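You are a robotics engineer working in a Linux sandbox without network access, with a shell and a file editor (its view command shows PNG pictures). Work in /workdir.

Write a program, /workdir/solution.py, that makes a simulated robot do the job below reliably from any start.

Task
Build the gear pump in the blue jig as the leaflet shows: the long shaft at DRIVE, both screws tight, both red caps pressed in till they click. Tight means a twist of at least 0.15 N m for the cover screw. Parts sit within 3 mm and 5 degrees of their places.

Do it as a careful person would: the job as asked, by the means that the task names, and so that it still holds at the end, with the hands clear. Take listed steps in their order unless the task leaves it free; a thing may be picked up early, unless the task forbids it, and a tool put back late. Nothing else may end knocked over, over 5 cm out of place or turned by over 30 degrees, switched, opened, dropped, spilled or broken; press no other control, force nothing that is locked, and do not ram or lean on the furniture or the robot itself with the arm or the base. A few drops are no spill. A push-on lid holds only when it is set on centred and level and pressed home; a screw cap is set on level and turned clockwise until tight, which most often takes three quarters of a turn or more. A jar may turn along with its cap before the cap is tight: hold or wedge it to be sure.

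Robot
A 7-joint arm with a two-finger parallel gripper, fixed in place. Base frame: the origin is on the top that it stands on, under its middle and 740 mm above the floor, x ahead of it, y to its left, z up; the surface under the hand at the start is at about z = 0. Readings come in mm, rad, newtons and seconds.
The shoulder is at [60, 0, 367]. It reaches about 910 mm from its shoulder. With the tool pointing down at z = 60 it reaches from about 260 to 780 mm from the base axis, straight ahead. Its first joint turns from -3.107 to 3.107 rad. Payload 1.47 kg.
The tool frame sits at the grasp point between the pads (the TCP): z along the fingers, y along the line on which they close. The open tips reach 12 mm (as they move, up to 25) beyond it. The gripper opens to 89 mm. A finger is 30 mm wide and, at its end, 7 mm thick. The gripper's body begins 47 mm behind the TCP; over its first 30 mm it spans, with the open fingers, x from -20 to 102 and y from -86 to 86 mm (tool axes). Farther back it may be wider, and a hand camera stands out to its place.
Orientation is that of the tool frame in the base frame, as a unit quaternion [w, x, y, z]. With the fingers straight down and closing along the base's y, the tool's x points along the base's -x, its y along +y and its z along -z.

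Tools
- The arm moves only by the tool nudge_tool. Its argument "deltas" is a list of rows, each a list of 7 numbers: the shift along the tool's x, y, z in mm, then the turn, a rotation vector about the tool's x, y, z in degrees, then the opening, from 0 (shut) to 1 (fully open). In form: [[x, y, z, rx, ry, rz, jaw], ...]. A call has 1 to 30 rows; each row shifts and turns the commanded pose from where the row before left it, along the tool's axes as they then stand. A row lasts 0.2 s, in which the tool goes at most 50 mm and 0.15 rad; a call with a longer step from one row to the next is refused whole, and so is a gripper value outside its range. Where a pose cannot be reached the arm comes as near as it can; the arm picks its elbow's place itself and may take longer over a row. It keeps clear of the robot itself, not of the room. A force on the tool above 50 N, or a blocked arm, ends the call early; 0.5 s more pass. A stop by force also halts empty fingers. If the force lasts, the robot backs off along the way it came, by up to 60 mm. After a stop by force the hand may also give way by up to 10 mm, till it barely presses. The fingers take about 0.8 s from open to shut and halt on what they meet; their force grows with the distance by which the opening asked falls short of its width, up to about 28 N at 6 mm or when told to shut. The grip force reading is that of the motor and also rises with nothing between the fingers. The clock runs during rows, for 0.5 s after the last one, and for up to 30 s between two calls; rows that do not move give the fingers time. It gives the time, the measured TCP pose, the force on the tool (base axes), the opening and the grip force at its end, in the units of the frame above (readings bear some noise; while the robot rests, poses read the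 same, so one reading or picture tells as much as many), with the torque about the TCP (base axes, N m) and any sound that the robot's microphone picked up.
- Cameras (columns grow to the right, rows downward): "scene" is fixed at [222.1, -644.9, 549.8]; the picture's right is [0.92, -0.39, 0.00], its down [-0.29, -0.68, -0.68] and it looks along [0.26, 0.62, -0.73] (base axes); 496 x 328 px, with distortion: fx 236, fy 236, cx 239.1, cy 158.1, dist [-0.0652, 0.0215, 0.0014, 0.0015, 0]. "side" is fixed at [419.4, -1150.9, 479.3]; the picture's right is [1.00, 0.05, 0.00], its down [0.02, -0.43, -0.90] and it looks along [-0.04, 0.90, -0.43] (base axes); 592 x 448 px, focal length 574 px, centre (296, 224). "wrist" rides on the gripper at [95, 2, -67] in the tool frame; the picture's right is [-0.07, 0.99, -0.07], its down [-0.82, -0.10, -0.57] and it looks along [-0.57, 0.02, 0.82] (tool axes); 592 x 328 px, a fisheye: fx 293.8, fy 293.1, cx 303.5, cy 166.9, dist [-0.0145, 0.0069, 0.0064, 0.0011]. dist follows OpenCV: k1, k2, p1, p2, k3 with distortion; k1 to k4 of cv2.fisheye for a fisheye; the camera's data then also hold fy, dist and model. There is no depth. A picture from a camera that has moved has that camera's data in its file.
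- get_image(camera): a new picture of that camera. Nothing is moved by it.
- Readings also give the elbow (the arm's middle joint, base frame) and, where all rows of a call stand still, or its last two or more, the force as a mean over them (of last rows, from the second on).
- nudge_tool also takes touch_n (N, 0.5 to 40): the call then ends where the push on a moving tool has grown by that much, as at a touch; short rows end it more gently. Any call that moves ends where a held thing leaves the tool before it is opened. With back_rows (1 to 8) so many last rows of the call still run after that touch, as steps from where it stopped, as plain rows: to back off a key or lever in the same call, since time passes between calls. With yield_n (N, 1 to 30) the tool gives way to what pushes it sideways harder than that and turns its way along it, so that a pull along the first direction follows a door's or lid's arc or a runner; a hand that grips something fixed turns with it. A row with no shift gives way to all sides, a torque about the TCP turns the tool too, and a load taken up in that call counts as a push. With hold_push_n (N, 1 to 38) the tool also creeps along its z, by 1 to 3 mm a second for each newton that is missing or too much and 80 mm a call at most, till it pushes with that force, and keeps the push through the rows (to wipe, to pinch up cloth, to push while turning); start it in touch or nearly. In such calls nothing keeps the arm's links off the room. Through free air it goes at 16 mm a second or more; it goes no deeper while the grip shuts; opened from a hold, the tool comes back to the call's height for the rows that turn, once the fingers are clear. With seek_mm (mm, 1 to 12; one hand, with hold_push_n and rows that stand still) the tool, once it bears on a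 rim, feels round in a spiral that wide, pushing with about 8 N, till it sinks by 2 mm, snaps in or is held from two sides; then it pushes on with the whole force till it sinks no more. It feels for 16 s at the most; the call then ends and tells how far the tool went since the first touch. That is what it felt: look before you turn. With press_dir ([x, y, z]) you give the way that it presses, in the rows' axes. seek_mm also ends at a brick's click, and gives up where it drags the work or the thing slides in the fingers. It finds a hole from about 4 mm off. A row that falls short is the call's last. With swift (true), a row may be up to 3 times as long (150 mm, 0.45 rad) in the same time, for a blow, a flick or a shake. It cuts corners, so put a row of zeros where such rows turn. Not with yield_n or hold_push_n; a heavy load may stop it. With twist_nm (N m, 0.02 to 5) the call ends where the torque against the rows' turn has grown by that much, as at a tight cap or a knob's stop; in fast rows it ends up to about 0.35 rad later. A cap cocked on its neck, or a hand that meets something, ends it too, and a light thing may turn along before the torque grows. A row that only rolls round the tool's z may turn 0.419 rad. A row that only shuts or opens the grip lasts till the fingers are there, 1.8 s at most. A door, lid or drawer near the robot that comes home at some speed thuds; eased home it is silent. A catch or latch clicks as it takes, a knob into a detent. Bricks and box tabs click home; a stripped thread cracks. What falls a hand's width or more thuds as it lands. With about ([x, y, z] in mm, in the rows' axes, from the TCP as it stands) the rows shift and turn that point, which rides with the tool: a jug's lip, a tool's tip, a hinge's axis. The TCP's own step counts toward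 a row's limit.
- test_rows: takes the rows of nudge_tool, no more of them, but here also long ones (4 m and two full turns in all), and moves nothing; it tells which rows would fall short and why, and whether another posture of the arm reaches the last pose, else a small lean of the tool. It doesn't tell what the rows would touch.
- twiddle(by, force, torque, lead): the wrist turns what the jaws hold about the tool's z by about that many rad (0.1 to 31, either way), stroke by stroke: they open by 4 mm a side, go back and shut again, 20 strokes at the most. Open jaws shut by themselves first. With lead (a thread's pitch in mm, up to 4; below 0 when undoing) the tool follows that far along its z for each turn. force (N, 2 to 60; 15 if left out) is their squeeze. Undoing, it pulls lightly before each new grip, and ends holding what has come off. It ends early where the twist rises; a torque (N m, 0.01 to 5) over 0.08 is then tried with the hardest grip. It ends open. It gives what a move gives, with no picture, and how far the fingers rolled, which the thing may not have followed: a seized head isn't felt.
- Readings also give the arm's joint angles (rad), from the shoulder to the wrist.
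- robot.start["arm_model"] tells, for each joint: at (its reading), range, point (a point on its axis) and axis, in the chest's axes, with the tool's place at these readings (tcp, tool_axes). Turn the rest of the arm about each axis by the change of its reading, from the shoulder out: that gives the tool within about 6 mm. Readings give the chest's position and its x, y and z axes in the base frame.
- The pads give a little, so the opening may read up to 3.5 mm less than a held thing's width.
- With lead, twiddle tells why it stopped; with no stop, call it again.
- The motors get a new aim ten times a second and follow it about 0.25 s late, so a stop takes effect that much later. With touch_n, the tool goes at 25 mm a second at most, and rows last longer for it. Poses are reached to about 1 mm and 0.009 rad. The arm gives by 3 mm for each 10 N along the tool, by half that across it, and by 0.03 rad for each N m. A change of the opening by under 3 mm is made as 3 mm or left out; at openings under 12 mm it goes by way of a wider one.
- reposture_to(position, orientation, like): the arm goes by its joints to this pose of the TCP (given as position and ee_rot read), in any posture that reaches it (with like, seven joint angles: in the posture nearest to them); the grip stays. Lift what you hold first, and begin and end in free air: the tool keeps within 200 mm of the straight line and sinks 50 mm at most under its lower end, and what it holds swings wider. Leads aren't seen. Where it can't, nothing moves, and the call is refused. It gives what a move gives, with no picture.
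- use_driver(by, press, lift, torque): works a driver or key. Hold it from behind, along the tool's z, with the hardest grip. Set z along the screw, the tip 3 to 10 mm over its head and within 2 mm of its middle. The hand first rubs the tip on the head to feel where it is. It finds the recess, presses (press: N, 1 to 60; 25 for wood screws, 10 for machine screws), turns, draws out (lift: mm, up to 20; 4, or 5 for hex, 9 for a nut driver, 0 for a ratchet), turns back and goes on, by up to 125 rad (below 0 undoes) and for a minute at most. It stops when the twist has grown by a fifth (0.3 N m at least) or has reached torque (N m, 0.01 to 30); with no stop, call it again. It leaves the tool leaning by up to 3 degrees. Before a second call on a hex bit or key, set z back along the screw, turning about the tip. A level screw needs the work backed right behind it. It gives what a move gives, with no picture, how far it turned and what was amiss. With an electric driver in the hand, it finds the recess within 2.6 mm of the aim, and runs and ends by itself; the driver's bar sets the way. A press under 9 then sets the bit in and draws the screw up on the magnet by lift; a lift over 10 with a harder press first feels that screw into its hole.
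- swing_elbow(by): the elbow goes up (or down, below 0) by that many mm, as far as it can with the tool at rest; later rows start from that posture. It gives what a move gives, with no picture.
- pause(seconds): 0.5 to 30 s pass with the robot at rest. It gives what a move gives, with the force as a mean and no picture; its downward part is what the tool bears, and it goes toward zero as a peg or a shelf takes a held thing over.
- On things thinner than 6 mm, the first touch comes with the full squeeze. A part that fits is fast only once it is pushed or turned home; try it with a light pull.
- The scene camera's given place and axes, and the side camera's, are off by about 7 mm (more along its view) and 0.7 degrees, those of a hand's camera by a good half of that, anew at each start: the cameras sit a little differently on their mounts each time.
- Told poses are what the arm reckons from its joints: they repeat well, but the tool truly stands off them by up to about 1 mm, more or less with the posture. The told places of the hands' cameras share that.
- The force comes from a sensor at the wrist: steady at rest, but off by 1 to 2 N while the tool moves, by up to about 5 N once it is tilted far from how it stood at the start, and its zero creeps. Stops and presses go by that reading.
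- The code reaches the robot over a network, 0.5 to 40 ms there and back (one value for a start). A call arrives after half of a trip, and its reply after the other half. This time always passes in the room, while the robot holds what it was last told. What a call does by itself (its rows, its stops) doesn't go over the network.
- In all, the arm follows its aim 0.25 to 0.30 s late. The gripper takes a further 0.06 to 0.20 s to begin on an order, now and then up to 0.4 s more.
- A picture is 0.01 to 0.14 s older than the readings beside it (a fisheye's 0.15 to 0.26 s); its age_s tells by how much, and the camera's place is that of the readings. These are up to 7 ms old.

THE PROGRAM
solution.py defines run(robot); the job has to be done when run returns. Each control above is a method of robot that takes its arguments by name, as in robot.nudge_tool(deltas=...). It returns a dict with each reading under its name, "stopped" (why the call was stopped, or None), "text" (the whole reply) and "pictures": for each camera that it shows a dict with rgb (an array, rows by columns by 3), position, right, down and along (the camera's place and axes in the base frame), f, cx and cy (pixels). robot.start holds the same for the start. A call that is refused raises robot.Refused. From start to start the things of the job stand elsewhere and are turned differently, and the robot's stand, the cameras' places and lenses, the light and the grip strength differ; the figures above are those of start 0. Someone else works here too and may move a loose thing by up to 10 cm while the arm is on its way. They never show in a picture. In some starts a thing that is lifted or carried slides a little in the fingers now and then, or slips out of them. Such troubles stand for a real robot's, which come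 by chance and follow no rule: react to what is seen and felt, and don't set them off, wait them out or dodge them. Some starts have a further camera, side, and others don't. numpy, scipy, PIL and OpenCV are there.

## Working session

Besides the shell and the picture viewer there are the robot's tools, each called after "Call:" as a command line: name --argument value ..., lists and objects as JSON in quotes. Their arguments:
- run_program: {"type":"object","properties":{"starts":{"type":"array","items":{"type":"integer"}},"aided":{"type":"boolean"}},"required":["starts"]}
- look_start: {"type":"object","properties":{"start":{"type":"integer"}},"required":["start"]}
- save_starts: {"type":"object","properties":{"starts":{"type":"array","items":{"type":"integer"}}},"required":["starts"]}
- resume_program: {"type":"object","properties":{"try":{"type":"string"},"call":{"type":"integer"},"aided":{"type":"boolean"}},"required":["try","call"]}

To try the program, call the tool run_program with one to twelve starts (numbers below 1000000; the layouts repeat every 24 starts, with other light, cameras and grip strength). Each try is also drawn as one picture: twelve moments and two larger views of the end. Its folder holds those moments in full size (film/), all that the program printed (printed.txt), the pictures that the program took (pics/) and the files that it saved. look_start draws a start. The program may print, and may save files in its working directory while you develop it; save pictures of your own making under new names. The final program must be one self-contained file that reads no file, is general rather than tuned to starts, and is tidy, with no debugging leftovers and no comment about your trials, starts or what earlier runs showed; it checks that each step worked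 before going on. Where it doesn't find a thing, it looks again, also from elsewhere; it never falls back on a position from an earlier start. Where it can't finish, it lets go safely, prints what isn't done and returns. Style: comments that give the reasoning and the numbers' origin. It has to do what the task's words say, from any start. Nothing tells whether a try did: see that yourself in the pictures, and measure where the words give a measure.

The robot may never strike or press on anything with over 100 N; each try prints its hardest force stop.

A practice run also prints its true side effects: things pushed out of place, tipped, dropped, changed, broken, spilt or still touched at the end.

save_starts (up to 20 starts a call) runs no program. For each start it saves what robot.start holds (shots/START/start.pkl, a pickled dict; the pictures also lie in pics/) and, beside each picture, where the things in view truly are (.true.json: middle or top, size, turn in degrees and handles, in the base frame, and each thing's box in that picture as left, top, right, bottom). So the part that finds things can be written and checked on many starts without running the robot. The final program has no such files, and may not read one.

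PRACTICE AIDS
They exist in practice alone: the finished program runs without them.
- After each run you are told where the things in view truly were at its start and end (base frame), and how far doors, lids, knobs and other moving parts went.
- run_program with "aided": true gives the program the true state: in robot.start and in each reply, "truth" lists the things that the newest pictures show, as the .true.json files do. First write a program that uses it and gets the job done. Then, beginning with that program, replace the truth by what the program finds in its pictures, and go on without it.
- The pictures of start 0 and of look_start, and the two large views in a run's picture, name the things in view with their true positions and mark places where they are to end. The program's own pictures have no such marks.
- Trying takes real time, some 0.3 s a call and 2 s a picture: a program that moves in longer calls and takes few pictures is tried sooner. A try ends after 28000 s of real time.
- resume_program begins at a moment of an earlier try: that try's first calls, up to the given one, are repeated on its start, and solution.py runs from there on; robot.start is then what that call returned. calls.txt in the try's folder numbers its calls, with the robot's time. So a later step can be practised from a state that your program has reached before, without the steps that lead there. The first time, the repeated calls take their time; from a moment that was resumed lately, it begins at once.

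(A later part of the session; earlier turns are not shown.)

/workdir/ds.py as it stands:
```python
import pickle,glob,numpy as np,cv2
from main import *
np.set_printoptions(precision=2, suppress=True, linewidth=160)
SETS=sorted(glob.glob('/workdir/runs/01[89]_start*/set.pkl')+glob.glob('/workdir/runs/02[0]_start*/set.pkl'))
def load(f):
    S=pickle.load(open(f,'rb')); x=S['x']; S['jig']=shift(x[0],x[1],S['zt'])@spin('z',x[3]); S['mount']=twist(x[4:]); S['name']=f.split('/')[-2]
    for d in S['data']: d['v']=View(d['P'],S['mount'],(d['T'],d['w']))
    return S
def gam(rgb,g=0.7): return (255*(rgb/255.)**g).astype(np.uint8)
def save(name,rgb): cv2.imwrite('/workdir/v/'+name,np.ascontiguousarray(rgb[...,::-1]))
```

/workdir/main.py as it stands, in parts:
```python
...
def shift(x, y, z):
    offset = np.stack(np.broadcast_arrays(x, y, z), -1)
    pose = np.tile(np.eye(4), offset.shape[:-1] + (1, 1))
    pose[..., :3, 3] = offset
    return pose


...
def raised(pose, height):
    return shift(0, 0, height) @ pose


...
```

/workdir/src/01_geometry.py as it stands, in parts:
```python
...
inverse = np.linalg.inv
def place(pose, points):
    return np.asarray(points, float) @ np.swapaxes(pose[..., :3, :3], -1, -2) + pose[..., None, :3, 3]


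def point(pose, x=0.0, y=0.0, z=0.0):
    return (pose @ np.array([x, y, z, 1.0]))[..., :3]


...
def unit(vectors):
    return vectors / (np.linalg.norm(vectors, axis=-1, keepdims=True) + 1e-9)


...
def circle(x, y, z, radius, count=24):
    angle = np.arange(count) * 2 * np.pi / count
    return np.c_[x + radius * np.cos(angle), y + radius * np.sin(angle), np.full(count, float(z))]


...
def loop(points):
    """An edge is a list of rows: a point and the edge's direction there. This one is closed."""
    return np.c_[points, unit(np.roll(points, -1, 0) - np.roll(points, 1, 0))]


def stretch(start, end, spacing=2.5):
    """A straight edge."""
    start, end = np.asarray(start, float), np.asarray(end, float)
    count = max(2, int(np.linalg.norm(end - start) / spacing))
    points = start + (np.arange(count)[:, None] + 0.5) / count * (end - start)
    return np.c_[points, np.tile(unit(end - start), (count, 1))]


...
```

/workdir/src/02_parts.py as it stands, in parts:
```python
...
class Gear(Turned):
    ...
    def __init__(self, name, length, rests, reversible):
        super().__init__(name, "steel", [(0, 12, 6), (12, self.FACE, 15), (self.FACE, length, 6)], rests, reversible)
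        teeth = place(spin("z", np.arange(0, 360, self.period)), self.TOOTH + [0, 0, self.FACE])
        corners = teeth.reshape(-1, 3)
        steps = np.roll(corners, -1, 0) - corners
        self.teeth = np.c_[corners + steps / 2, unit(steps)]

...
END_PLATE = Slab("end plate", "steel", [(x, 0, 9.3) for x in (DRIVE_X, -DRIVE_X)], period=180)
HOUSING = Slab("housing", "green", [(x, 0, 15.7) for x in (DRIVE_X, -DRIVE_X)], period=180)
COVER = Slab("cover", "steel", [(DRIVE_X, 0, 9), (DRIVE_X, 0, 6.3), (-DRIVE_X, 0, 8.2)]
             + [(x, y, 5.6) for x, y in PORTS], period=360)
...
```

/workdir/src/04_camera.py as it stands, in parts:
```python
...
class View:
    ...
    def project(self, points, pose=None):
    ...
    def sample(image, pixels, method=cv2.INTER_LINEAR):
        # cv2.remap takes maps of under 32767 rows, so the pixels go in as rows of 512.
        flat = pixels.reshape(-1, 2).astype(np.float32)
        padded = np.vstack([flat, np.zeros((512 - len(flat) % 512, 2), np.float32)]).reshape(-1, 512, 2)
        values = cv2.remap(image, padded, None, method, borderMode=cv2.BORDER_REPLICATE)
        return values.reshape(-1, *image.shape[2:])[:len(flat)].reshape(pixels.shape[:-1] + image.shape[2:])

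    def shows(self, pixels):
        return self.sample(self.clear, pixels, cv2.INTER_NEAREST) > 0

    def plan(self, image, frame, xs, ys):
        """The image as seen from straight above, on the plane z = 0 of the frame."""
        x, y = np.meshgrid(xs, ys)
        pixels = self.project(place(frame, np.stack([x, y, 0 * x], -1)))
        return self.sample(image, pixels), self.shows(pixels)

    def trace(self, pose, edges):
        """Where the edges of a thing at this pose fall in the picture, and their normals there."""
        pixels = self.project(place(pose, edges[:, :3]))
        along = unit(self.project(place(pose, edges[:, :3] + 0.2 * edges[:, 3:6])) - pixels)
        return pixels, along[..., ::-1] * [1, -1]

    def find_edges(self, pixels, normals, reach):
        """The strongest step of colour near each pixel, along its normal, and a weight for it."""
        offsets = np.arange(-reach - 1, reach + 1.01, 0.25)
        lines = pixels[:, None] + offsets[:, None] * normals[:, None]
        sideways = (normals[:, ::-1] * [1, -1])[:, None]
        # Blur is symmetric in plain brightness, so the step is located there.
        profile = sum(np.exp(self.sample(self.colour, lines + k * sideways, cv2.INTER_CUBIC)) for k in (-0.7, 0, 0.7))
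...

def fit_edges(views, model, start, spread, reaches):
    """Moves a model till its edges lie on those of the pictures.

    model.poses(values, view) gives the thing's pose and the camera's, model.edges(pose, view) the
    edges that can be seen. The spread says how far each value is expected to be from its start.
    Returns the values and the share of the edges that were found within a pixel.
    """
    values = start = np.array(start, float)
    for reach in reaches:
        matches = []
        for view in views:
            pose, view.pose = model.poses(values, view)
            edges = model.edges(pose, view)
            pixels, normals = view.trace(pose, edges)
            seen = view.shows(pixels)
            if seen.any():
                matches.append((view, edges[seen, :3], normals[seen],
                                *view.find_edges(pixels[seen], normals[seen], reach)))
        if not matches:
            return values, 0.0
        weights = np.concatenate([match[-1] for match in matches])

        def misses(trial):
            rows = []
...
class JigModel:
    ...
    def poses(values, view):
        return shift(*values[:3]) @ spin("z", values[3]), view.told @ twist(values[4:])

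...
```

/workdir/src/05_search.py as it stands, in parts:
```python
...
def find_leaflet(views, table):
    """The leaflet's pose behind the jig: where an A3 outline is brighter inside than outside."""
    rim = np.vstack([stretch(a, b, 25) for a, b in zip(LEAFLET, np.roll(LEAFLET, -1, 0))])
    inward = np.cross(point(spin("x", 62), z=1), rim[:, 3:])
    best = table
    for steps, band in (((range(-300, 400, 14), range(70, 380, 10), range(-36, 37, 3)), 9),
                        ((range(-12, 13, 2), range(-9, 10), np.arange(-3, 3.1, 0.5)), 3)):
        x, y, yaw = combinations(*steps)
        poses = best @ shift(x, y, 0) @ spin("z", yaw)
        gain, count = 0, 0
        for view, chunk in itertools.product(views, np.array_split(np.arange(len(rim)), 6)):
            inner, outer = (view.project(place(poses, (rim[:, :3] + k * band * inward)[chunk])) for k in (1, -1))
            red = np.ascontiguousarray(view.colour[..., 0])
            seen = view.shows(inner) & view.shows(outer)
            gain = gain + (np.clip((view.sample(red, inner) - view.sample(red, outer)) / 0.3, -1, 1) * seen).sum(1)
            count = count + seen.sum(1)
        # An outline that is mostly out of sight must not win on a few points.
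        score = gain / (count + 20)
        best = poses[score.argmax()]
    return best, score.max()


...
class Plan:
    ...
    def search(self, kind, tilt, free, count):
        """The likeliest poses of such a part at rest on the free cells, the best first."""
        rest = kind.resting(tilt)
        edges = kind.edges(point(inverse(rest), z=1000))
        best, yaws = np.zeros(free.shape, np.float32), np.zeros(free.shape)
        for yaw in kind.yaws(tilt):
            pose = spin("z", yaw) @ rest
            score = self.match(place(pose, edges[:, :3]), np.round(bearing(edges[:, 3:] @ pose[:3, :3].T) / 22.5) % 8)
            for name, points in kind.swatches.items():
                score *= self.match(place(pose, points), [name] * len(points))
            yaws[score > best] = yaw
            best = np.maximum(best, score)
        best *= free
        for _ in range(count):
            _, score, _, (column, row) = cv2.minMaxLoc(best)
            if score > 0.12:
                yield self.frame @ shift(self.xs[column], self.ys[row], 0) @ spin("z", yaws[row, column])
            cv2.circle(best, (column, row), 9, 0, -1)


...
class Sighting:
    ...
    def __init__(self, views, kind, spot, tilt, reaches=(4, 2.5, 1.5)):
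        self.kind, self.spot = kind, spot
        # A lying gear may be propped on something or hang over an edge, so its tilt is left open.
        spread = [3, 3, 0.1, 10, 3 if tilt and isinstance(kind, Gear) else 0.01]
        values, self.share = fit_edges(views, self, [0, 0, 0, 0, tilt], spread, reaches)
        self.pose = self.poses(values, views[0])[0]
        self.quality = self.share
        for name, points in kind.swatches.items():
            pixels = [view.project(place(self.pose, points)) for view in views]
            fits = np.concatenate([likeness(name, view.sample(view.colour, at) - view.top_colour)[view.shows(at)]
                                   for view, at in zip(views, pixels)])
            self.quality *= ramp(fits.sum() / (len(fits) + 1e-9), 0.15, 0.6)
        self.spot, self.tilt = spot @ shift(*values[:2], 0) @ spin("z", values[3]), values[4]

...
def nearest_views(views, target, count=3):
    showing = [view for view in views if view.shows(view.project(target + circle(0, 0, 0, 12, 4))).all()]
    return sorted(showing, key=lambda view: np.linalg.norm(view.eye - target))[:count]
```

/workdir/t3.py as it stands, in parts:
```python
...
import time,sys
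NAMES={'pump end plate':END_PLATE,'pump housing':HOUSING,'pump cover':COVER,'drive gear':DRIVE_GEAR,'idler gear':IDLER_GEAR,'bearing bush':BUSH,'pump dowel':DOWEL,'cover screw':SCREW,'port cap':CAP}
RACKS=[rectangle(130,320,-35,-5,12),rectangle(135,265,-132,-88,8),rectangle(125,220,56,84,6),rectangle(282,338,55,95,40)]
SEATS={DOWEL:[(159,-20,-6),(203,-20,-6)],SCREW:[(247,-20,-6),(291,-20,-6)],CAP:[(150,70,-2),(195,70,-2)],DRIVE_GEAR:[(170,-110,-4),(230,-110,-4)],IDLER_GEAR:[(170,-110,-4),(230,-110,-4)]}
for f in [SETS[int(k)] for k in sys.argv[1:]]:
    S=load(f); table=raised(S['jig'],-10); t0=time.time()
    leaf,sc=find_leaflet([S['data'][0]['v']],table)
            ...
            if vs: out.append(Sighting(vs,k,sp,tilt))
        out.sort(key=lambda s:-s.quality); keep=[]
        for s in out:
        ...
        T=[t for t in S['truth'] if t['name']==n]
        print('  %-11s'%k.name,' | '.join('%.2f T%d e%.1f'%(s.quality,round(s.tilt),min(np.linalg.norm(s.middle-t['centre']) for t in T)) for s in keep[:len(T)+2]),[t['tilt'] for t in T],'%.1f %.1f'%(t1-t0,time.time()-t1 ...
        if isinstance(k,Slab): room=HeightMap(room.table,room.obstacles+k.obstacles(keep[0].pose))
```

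```bash
cd /workdir && python3 - <<'E'
g=open('/workdir/src/01_geometry.py').read()
g=g.replace('''    """An edge is a list of rows: a point and the edge's direction there. This one is closed."""
    return np.c_[points, unit(np.roll(points, -1, 0) - np.roll(points, 1, 0))]''','''    """An edge is a list of short pieces, each a row of its middle and its span. This one is closed."""
    return np.c_[points, (np.roll(points, -1, 0) - np.roll(points, 1, 0)) / 2]''')
g=g.replace("np.tile(unit(end - start), (count, 1))","np.tile((end - start) / count, (count, 1))")
open('/workdir/src/01_geometry.py','w').write(g)
s=open('/workdir/src/02_parts.py').read()
s=s.replace("unit(steps)]","steps]")
open('/workdir/src/02_parts.py','w').write(s)
s=open('/workdir/src/04_camera.py').read()
s=s.replace('''        """Where the edges of a thing at this pose fall in the picture, and their normals there."""
        pixels = self.project(place(pose, edges[:, :3]))
        along = unit(self.project(place(pose, edges[:, :3] + 0.2 * edges[:, 3:6])) - pixels)
        return pixels, along[..., ::-1] * [1, -1]
''','''        """Where the edges of a thing at this pose fall in the picture, and their normals there."""
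        pixels = self.project(place(pose, edges[:, :3]))
        along = unit(self.project(place(pose, edges[:, :3] + 0.1 * edges[:, 3:])) - pixels)
        return pixels, along[..., ::-1] * [1, -1]

    def support(self, pixels, normals):
        """From 0 to 1: how clearly the colour changes across each piece of edge and not along it."""
        across, along = (np.mean((self.sample(self.colour, pixels + way) - self.sample(self.colour, pixels - way)) ** 2, -1)
                         for way in (normals, normals[..., ::-1] * [1, -1]))
        return np.maximum(across - 2 * along, 0) / (across + along + 0.08 ** 2)     # grain gives about 0.03
''')
s=s.replace('''            seen = view.shows(pixels)
            if seen.any():''','''            seen = view.shows(pixels) & (apparent_lengths(edges, point(inverse(pose), *view.eye)) > 0.8)
            if seen.any():''')
s=s.replace('''def fit_edges(''','''def apparent_lengths(edges, eye):
    return np.linalg.norm(np.cross(edges[:, 3:], unit(eye - edges[:, :3])), axis=1)


def fit_edges(''')
open('/workdir/src/04_camera.py','w').write(s)
s=open('/workdir/src/05_search.py').read()
s=s.replace("rim[:, 3:])\n    best = table","unit(rim[:, 3:]))\n    best = table")
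s=s.replace('''        edges = kind.edges(point(inverse(rest), z=1000))
''','''        eye = point(inverse(rest), z=1000)
        edges = kind.edges(eye)
        edges = edges[apparent_lengths(edges, eye) > 0.7 * np.linalg.norm(edges[:, 3:], axis=1)]
''')
s=s.replace('''        values, self.share = fit_edges(views, self, [0, 0, 0, 0, tilt], spread, reaches)
        self.pose = self.poses(values, views[0])[0]
        self.quality = self.share
''','''        values, _ = fit_edges(views, self, [0, 0, 0, 0, tilt], spread, reaches)
        self.pose = self.poses(values, views[0])[0]
        found, length = 0, 1e-9
        for view in views:
            edges = self.edges(self.pose, view)
            pixels, normals = view.trace(self.pose, edges)
            lengths = apparent_lengths(edges, point(inverse(self.pose), *view.eye)) * view.shows(pixels)
            found, length = found + lengths @ view.support(pixels, normals), length + lengths.sum()
        self.quality = found / length
''')
s=s.replace('''        self.spot, self.tilt =''','''        # Clutter alone reaches a quality of about 0.25; of two good fits the larger explains more.
        self.evidence = (self.quality - 0.25) * np.sqrt(length / len(views))
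        self.spot, self.tilt =''')
open('/workdir/src/05_search.py','w').write(s)
s=open('/workdir/t3.py').read()
s=s.replace("-s.quality); keep","-s.evidence); keep").replace("'%.2f T%d e%.1f'%(s.quality,","'%.1f/%.2f T%d e%.0f'%(s.evidence,s.quality,")
s=s.replace("NAMES={'pump end plate':END_PLATE,'pump housing':HOUSING,'pump cover':COVER,","NAMES={'pump cover':COVER,'pump housing':HOUSING,'pump end plate':END_PLATE,")
s=s.replace(",'%.1f %.1f'%(t1-t0,time.time()-t1))",")")
s=s.replace("        if isinstance(k,Slab)","        ims+=[draw(nearest_views(V,s.middle)[0],s.kind,s.pose) for s in keep[:len(T)] if not isinstance(k,Slab)]\n        if isinstance(k,Slab)")
s=s.replace("for f in [SETS","ims=[]\nfor f in [SETS")+"sheet(ims,10)\n"
open('/workdir/t3.py','w').write(s)
open('/workdir/ds.py','a').write('''
def draw(v,kind,pose,size=160,extra=None):
    e=kind.edges(point(inverse(pose),*v.eye)); px=v.project(place(pose,e[:,:3])); c=(px.min(0)+px.max(0))/2; r=np.ptp(px,axis=0).max()/2*1.15+5; k=size/2/r
    im=cv2.warpAffine(gam(v.picture['rgb']),np.array([[k,0,size/2-k*c[0]],[0,k,size/2-k*c[1]]]),(size,size),flags=cv2.INTER_CUBIC)
    for p,s in zip((px-c)*k+size/2,v.shows(px)): cv2.circle(im,tuple(np.round(p*16).astype(int).tolist()),10,(0,255,255) if s else (255,0,255),-1,cv2.LINE_AA,4)
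    if extra: cv2.putText(im,extra,(2,11),0,.38,(255,255,0),1,cv2.LINE_AA)
    return im
def sheet(ims,n,name='a.png'):
    ims=list(ims)
    while len(ims)%n: ims.append(ims[0]*0)
    save(name,np.vstack([np.hstack(ims[k:k+n]) for k in range(0,len(ims),n)]))
''')
E
python3 build.py && python3 t3.py 0 1 2 3 4 5 6 7 | grep -v "housing\|cover"
```

```text
018_start13 leaf 0.51 [-2.05 -3.56 -1.93] 0.5
  end plate   8.5/0.73 T0 e2 | 2.0/0.35 T0 e536 [0]
  drive gear  3.9/0.50 T102 e2 | 1.4/0.34 T0 e265 | 1.2/0.33 T93 e139 [103]
  idler gear  3.1/0.46 T78 e139 | 2.6/0.43 T96 e156 | 2.1/0.38 T50 e2 [125]
  bush        5.1/0.71 T0 e2 | 3.7/0.58 T0 e2 | 0.5/0.31 T90 e18 | -0.7/0.19 T0 e163 [0, 0]
  dowel       3.0/0.53 T90 e168 | 2.3/0.48 T90 e56 | 2.3/0.48 T90 e49 | 2.0/0.48 T0 e3 [0, 0]
  screw       6.3/0.78 T86 e1 | 4.6/0.64 T85 e7 | 2.9/0.49 T85 e220 | -1.5/0.10 T0 e44 [85, 85]
  cap         2.5/0.51 T0 e7 | 2.2/0.48 T0 e8 | -2.3/0.00 T0 e104 | -2.3/0.00 T0 e74 [90, 90]
018_start4 leaf 0.53 [-5.32 -1.28 -0.9 ] 0.5
  end plate   14.3/0.94 T0 e0 | 3.5/0.41 T0 e25 | 2.6/0.40 T0 e305 [0]
  drive gear  3.1/0.45 T0 e120 | 3.0/0.44 T104 e2 | 1.1/0.32 T103 e159 [103]
  idler gear  5.0/0.57 T0 e1 | 2.4/0.39 T0 e156 | 1.7/0.37 T96 e122 [0]
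  bush        5.3/0.73 T0 e0 | 5.1/0.71 T0 e2 | -0.0/0.25 T90 e294 | -1.1/0.15 T0 e220 [0, 0]
  dowel       2.8/0.53 T90 e63 | 2.6/0.50 T90 e174 | 1.7/0.41 T90 e75 | 1.4/0.46 T0 e153 [0, 0]
  screw       6.4/0.80 T86 e2 | 4.3/0.60 T86 e2 | 2.3/0.53 T0 e51 | 2.0/0.42 T86 e32 [85, 85]
  cap         3.1/0.58 T0 e4 | 2.8/0.55 T0 e5 | -2.3/0.00 T0 e86 | -2.3/0.00 T0 e56 [90, 90]
019_start1 leaf 0.47 [-3.72 -2.2  -1.15] 0.5
  end plate   14.5/0.94 T0 e1 | 3.2/0.40 T0 e26 | 3.1/0.40 T0 e24 [0]
  drive gear  4.1/0.51 T0 e1 | 1.2/0.32 T90 e236 | 0.4/0.27 T89 e214 [0]
  idler gear  1.2/0.34 T90 e2 | 1.1/0.32 T0 e222 | -0.4/0.22 T77 e17 [90]
  bush        5.7/0.76 T0 e2 | 5.5/0.74 T0 e2 | -0.3/0.22 T90 e454 [0, 0]
  dowel       3.3/0.57 T90 e95 | 2.9/0.52 T90 e183 | 1.8/0.51 T0 e2 | 0.9/0.35 T0 e146 [0, 0]
  screw       6.3/0.77 T86 e2 | 2.9/0.51 T85 e6 | -0.5/0.18 T0 e137 | -1.1/0.13 T0 e111 [85, 85]
  cap         2.2/0.50 T0 e4 | 1.8/0.41 T180 e4 | -1.4/0.11 T90 e12 | -2.2/0.00 T0 e48 [90, 90]
019_start18 leaf 0.57 [-2.21 -3.16 -0.33] 0.5
  end plate   12.0/0.85 T0 e1 | 2.6/0.38 T0 e26 | 2.3/0.38 T0 e24 [0]
  drive gear  5.9/0.59 T0 e1 | 1.3/0.33 T103 e190 | 0.3/0.27 T90 e158 [0]
  idler gear  1.1/0.32 T0 e166 | 0.4/0.27 T53 e5 | -0.1/0.24 T76 e19 [90]
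  bush        5.3/0.72 T0 e0 | 5.2/0.73 T0 e2 | 0.8/0.34 T90 e482 [0, 0]
  dowel       3.8/0.62 T90 e136 | 3.8/0.61 T90 e59 | 2.4/0.48 T90 e146 | 1.5/0.42 T0 e127 [0, 0]
  screw       5.8/0.74 T85 e1 | 5.3/0.69 T85 e1 | 0.6/0.30 T86 e99 | -1.2/0.13 T0 e93 [85, 85]
  cap         4.5/0.73 T0 e1 | 1.5/0.40 T90 e1 | -2.3/0.00 T0 e45 [0, 90]
019_start2 leaf 0.56 [-2.41 -0.83 -0.37] 0.5
  end plate   13.4/0.94 T0 e0 | 4.0/0.44 T0 e24 | 3.4/0.42 T0 e315 [0]
  drive gear  3.5/0.46 T0 e174 | 1.6/0.35 T88 e192 | 1.5/0.35 T104 e157 [115]
  idler gear  6.3/0.63 T0 e1 | 1.6/0.36 T94 e21 | 0.1/0.26 T54 e166 [0]
  bush        5.2/0.71 T0 e1 | 4.7/0.67 T0 e1 | 1.2/0.36 T0 e283 | -2.2/0.00 T90 e143 [0, 0]
  dowel       5.0/0.73 T90 e129 | 4.2/0.65 T90 e227 | 2.5/0.49 T90 e204 | 2.0/0.49 T0 e44 [0, 0]
  screw       5.4/0.91 T0 e1 | 3.3/0.61 T0 e0 | 2.0/0.42 T86 e112 | 0.9/0.32 T86 e294 [0, 0]
  cap         2.6/0.53 T0 e5 | 2.6/0.55 T0 e4 | -2.2/0.00 T0 e63 | -2.3/0.00 T0 e82 [90, 90]
019_start27 leaf 0.57 [-1.05 -1.29 -1.32] 0.5
  end plate   13.6/0.89 T0 e1 | 2.4/0.36 T0 e17 | 1.7/0.35 T0 e25 [0]
  drive gear  4.5/0.51 T0 e2 | 1.6/0.35 T92 e263 | 1.3/0.33 T87 e283 [0]
  idler gear  4.6/0.55 T0 e1 | 2.3/0.39 T0 e327 | -0.3/0.23 T0 e17 [0]
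  bush        5.2/0.72 T0 e2 | 4.1/0.62 T0 e2 | 1.7/0.44 T90 e308 [0, 0]
  dowel       4.0/0.64 T90 e192 | 2.7/0.51 T90 e117 | 2.4/0.50 T0 e162 | 1.5/0.42 T0 e343 [0, 0]
  screw       5.2/0.68 T85 e2 | 1.5/0.37 T86 e443 | 1.3/0.36 T85 e452 | -1.7/0.07 T0 e162 [85, 85]
  cap         2.4/0.50 T0 e5 | 1.8/0.44 T0 e3 | -2.3/0.00 T0 e78 | -2.3/0.00 T0 e112 [90, 90]
019_start6 leaf 0.5 [-1.79 -1.95  0.7 ] 0.5
  end plate   13.4/0.93 T0 e1 | 2.9/0.40 T0 e25 | 2.9/0.39 T0 e25 [0]
  drive gear  4.8/0.57 T0 e0 | 1.0/0.32 T93 e126 | 0.9/0.31 T88 e114 [0]
  idler gear  0.6/0.29 T100 e7 | 0.4/0.28 T92 e115 | -0.7/0.20 T49 e24 [90]
  bush        5.5/0.74 T0 e1 | 5.3/0.72 T0 e1 | 0.1/0.26 T90 e306 [0, 0]
  dowel       4.2/0.66 T90 e148 | 1.5/0.39 T90 e159 | 1.0/0.37 T0 e1 | 0.9/0.35 T0 e1 [0, 0]
  screw       6.3/0.77 T86 e1 | 2.7/0.58 T0 e1 | -1.2/0.13 T0 e42 [0, 85]
  cap         2.8/0.55 T0 e4 | 2.8/0.54 T0 e4 | -2.3/0.00 T0 e88 | -2.3/0.00 T0 e79 [90, 90]
019_start9 leaf 0.59 [0.49 0.58 0.83] 0.5
  end plate   12.8/0.87 T0 e0 | 2.8/0.38 T0 e25 | 2.5/0.37 T0 e322 [0]
  drive gear  7.1/0.66 T0 e0 | 1.1/0.32 T102 e127 | 0.4/0.28 T102 e210 [0]
  idler gear  2.9/0.45 T80 e381 | 1.1/0.33 T51 e14 | 0.9/0.31 T111 e262 [125]
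  bush        5.6/0.76 T0 e1 | 5.5/0.75 T0 e1 | 0.4/0.30 T90 e343 [0, 0]
  dowel       3.5/0.60 T90 e128 | 2.9/0.53 T90 e133 | 2.5/0.49 T90 e54 | 1.6/0.45 T0 e128 [0, 0]
  screw       5.9/0.75 T85 e1 | 5.3/0.69 T85 e1 | 3.4/0.54 T85 e303 | 1.4/0.43 T0 e50 [85, 85]
  cap         4.7/0.76 T0 e1 | 2.4/0.50 T90 e1 | -2.3/0.00 T0 e47 | -2.7/0.00 T180 e188 [90, 0]
```

View /workdir/v/a.png

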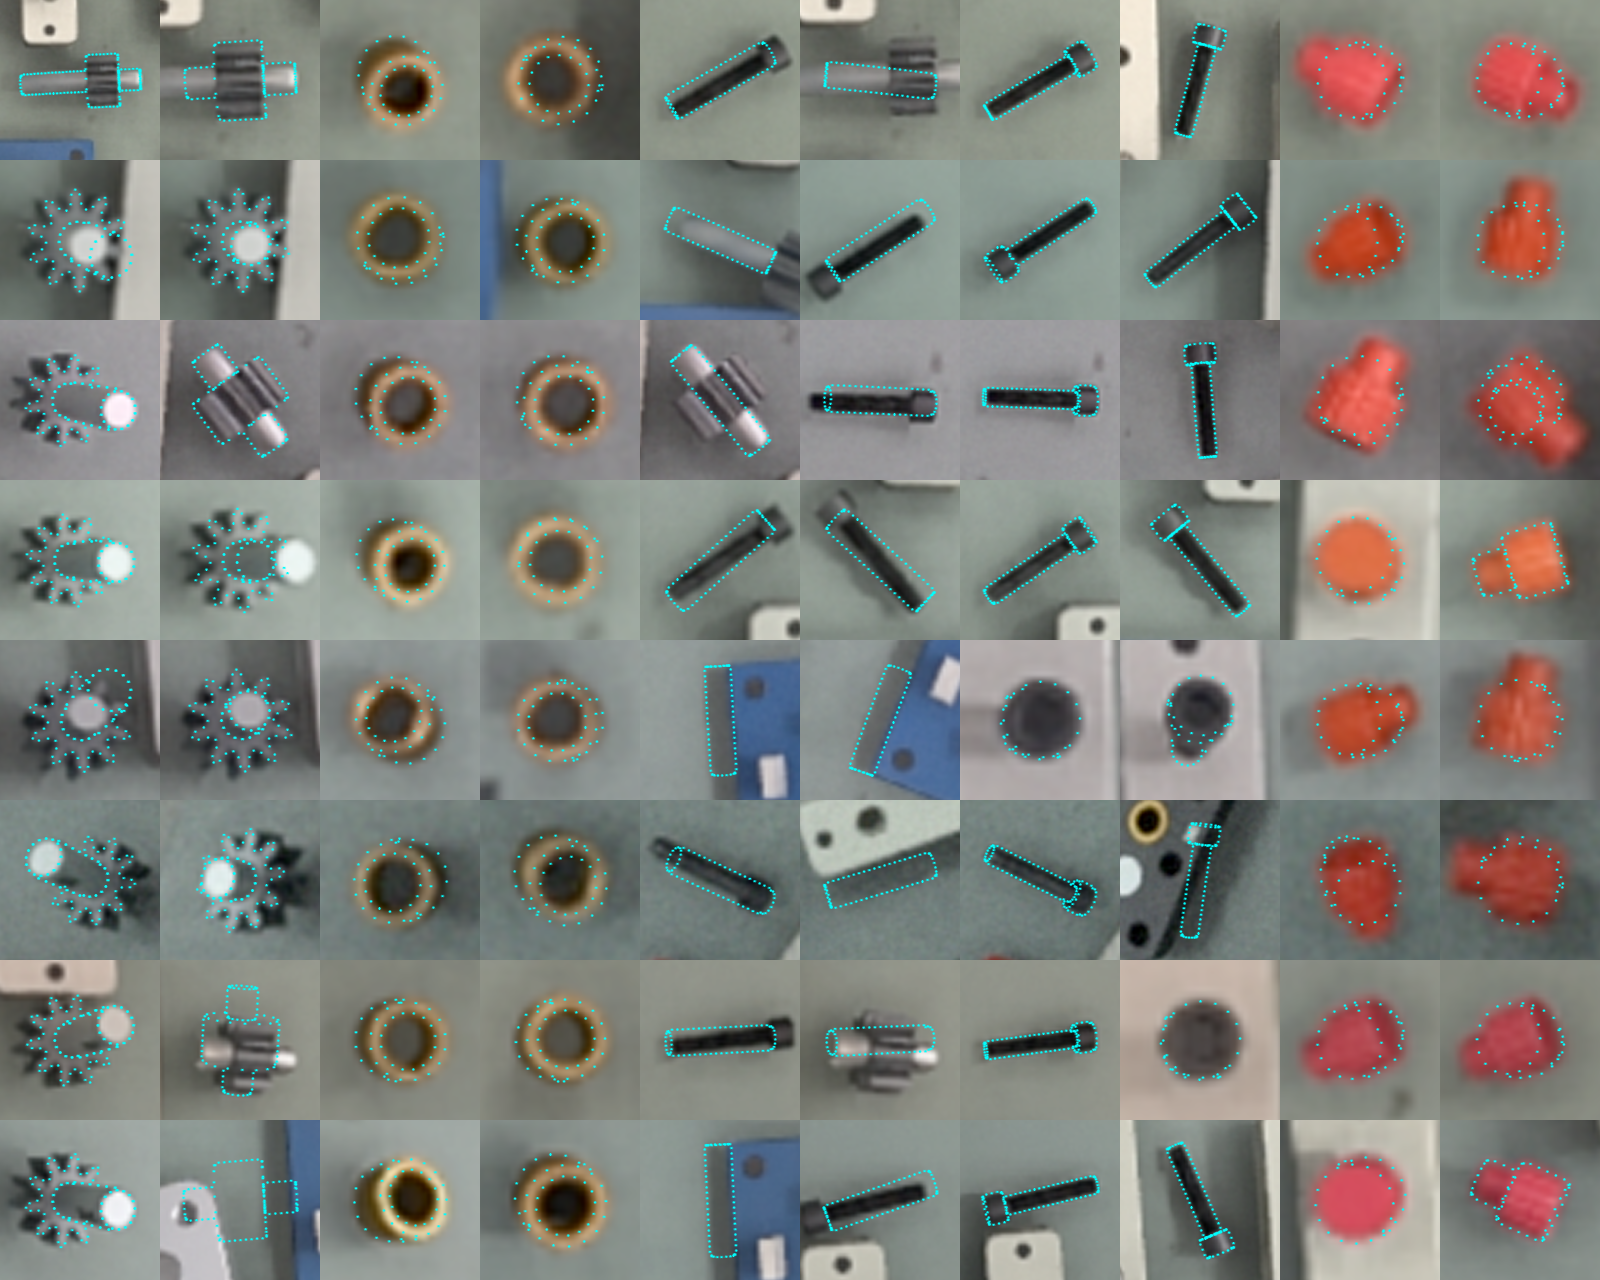

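```bash
cd /workdir && cat > t2.py <<'E'
from ds import *
ims=[]
for f in SETS:
    S=load(f); table=raised(S['jig'],-10)
    V=[d['v'] for d in S['data'] if d['tag']=='survey']
    for n in ('drive gear','idler gear'):
        t=[t for t in S['truth'] if t['name']==n][0]; c=np.array(t['centre'])
        for v in (nearest_views(V,c)[0],[d['v'] for d in S['data'] if d['tag']==n][0]):
            p,s=v.plan(v.colour,table,np.arange(-300,450,6.),np.arange(-200,170,6.)); ref=np.median(p[s],0)
            p,s=v.plan(v.colour,shift(*c),np.arange(-60,60,.6),np.arange(-60,60,.6)); p=p-ref
            m=(p[...,0]*.6+p[...,2]*.4-p[...,1]); ims.append(np.repeat(np.clip(80+m*1500,0,255).astype(np.uint8)[...,None],3,2))
sheet(ims,8)
E
python3 t2.py
```

```text
(no output)
```

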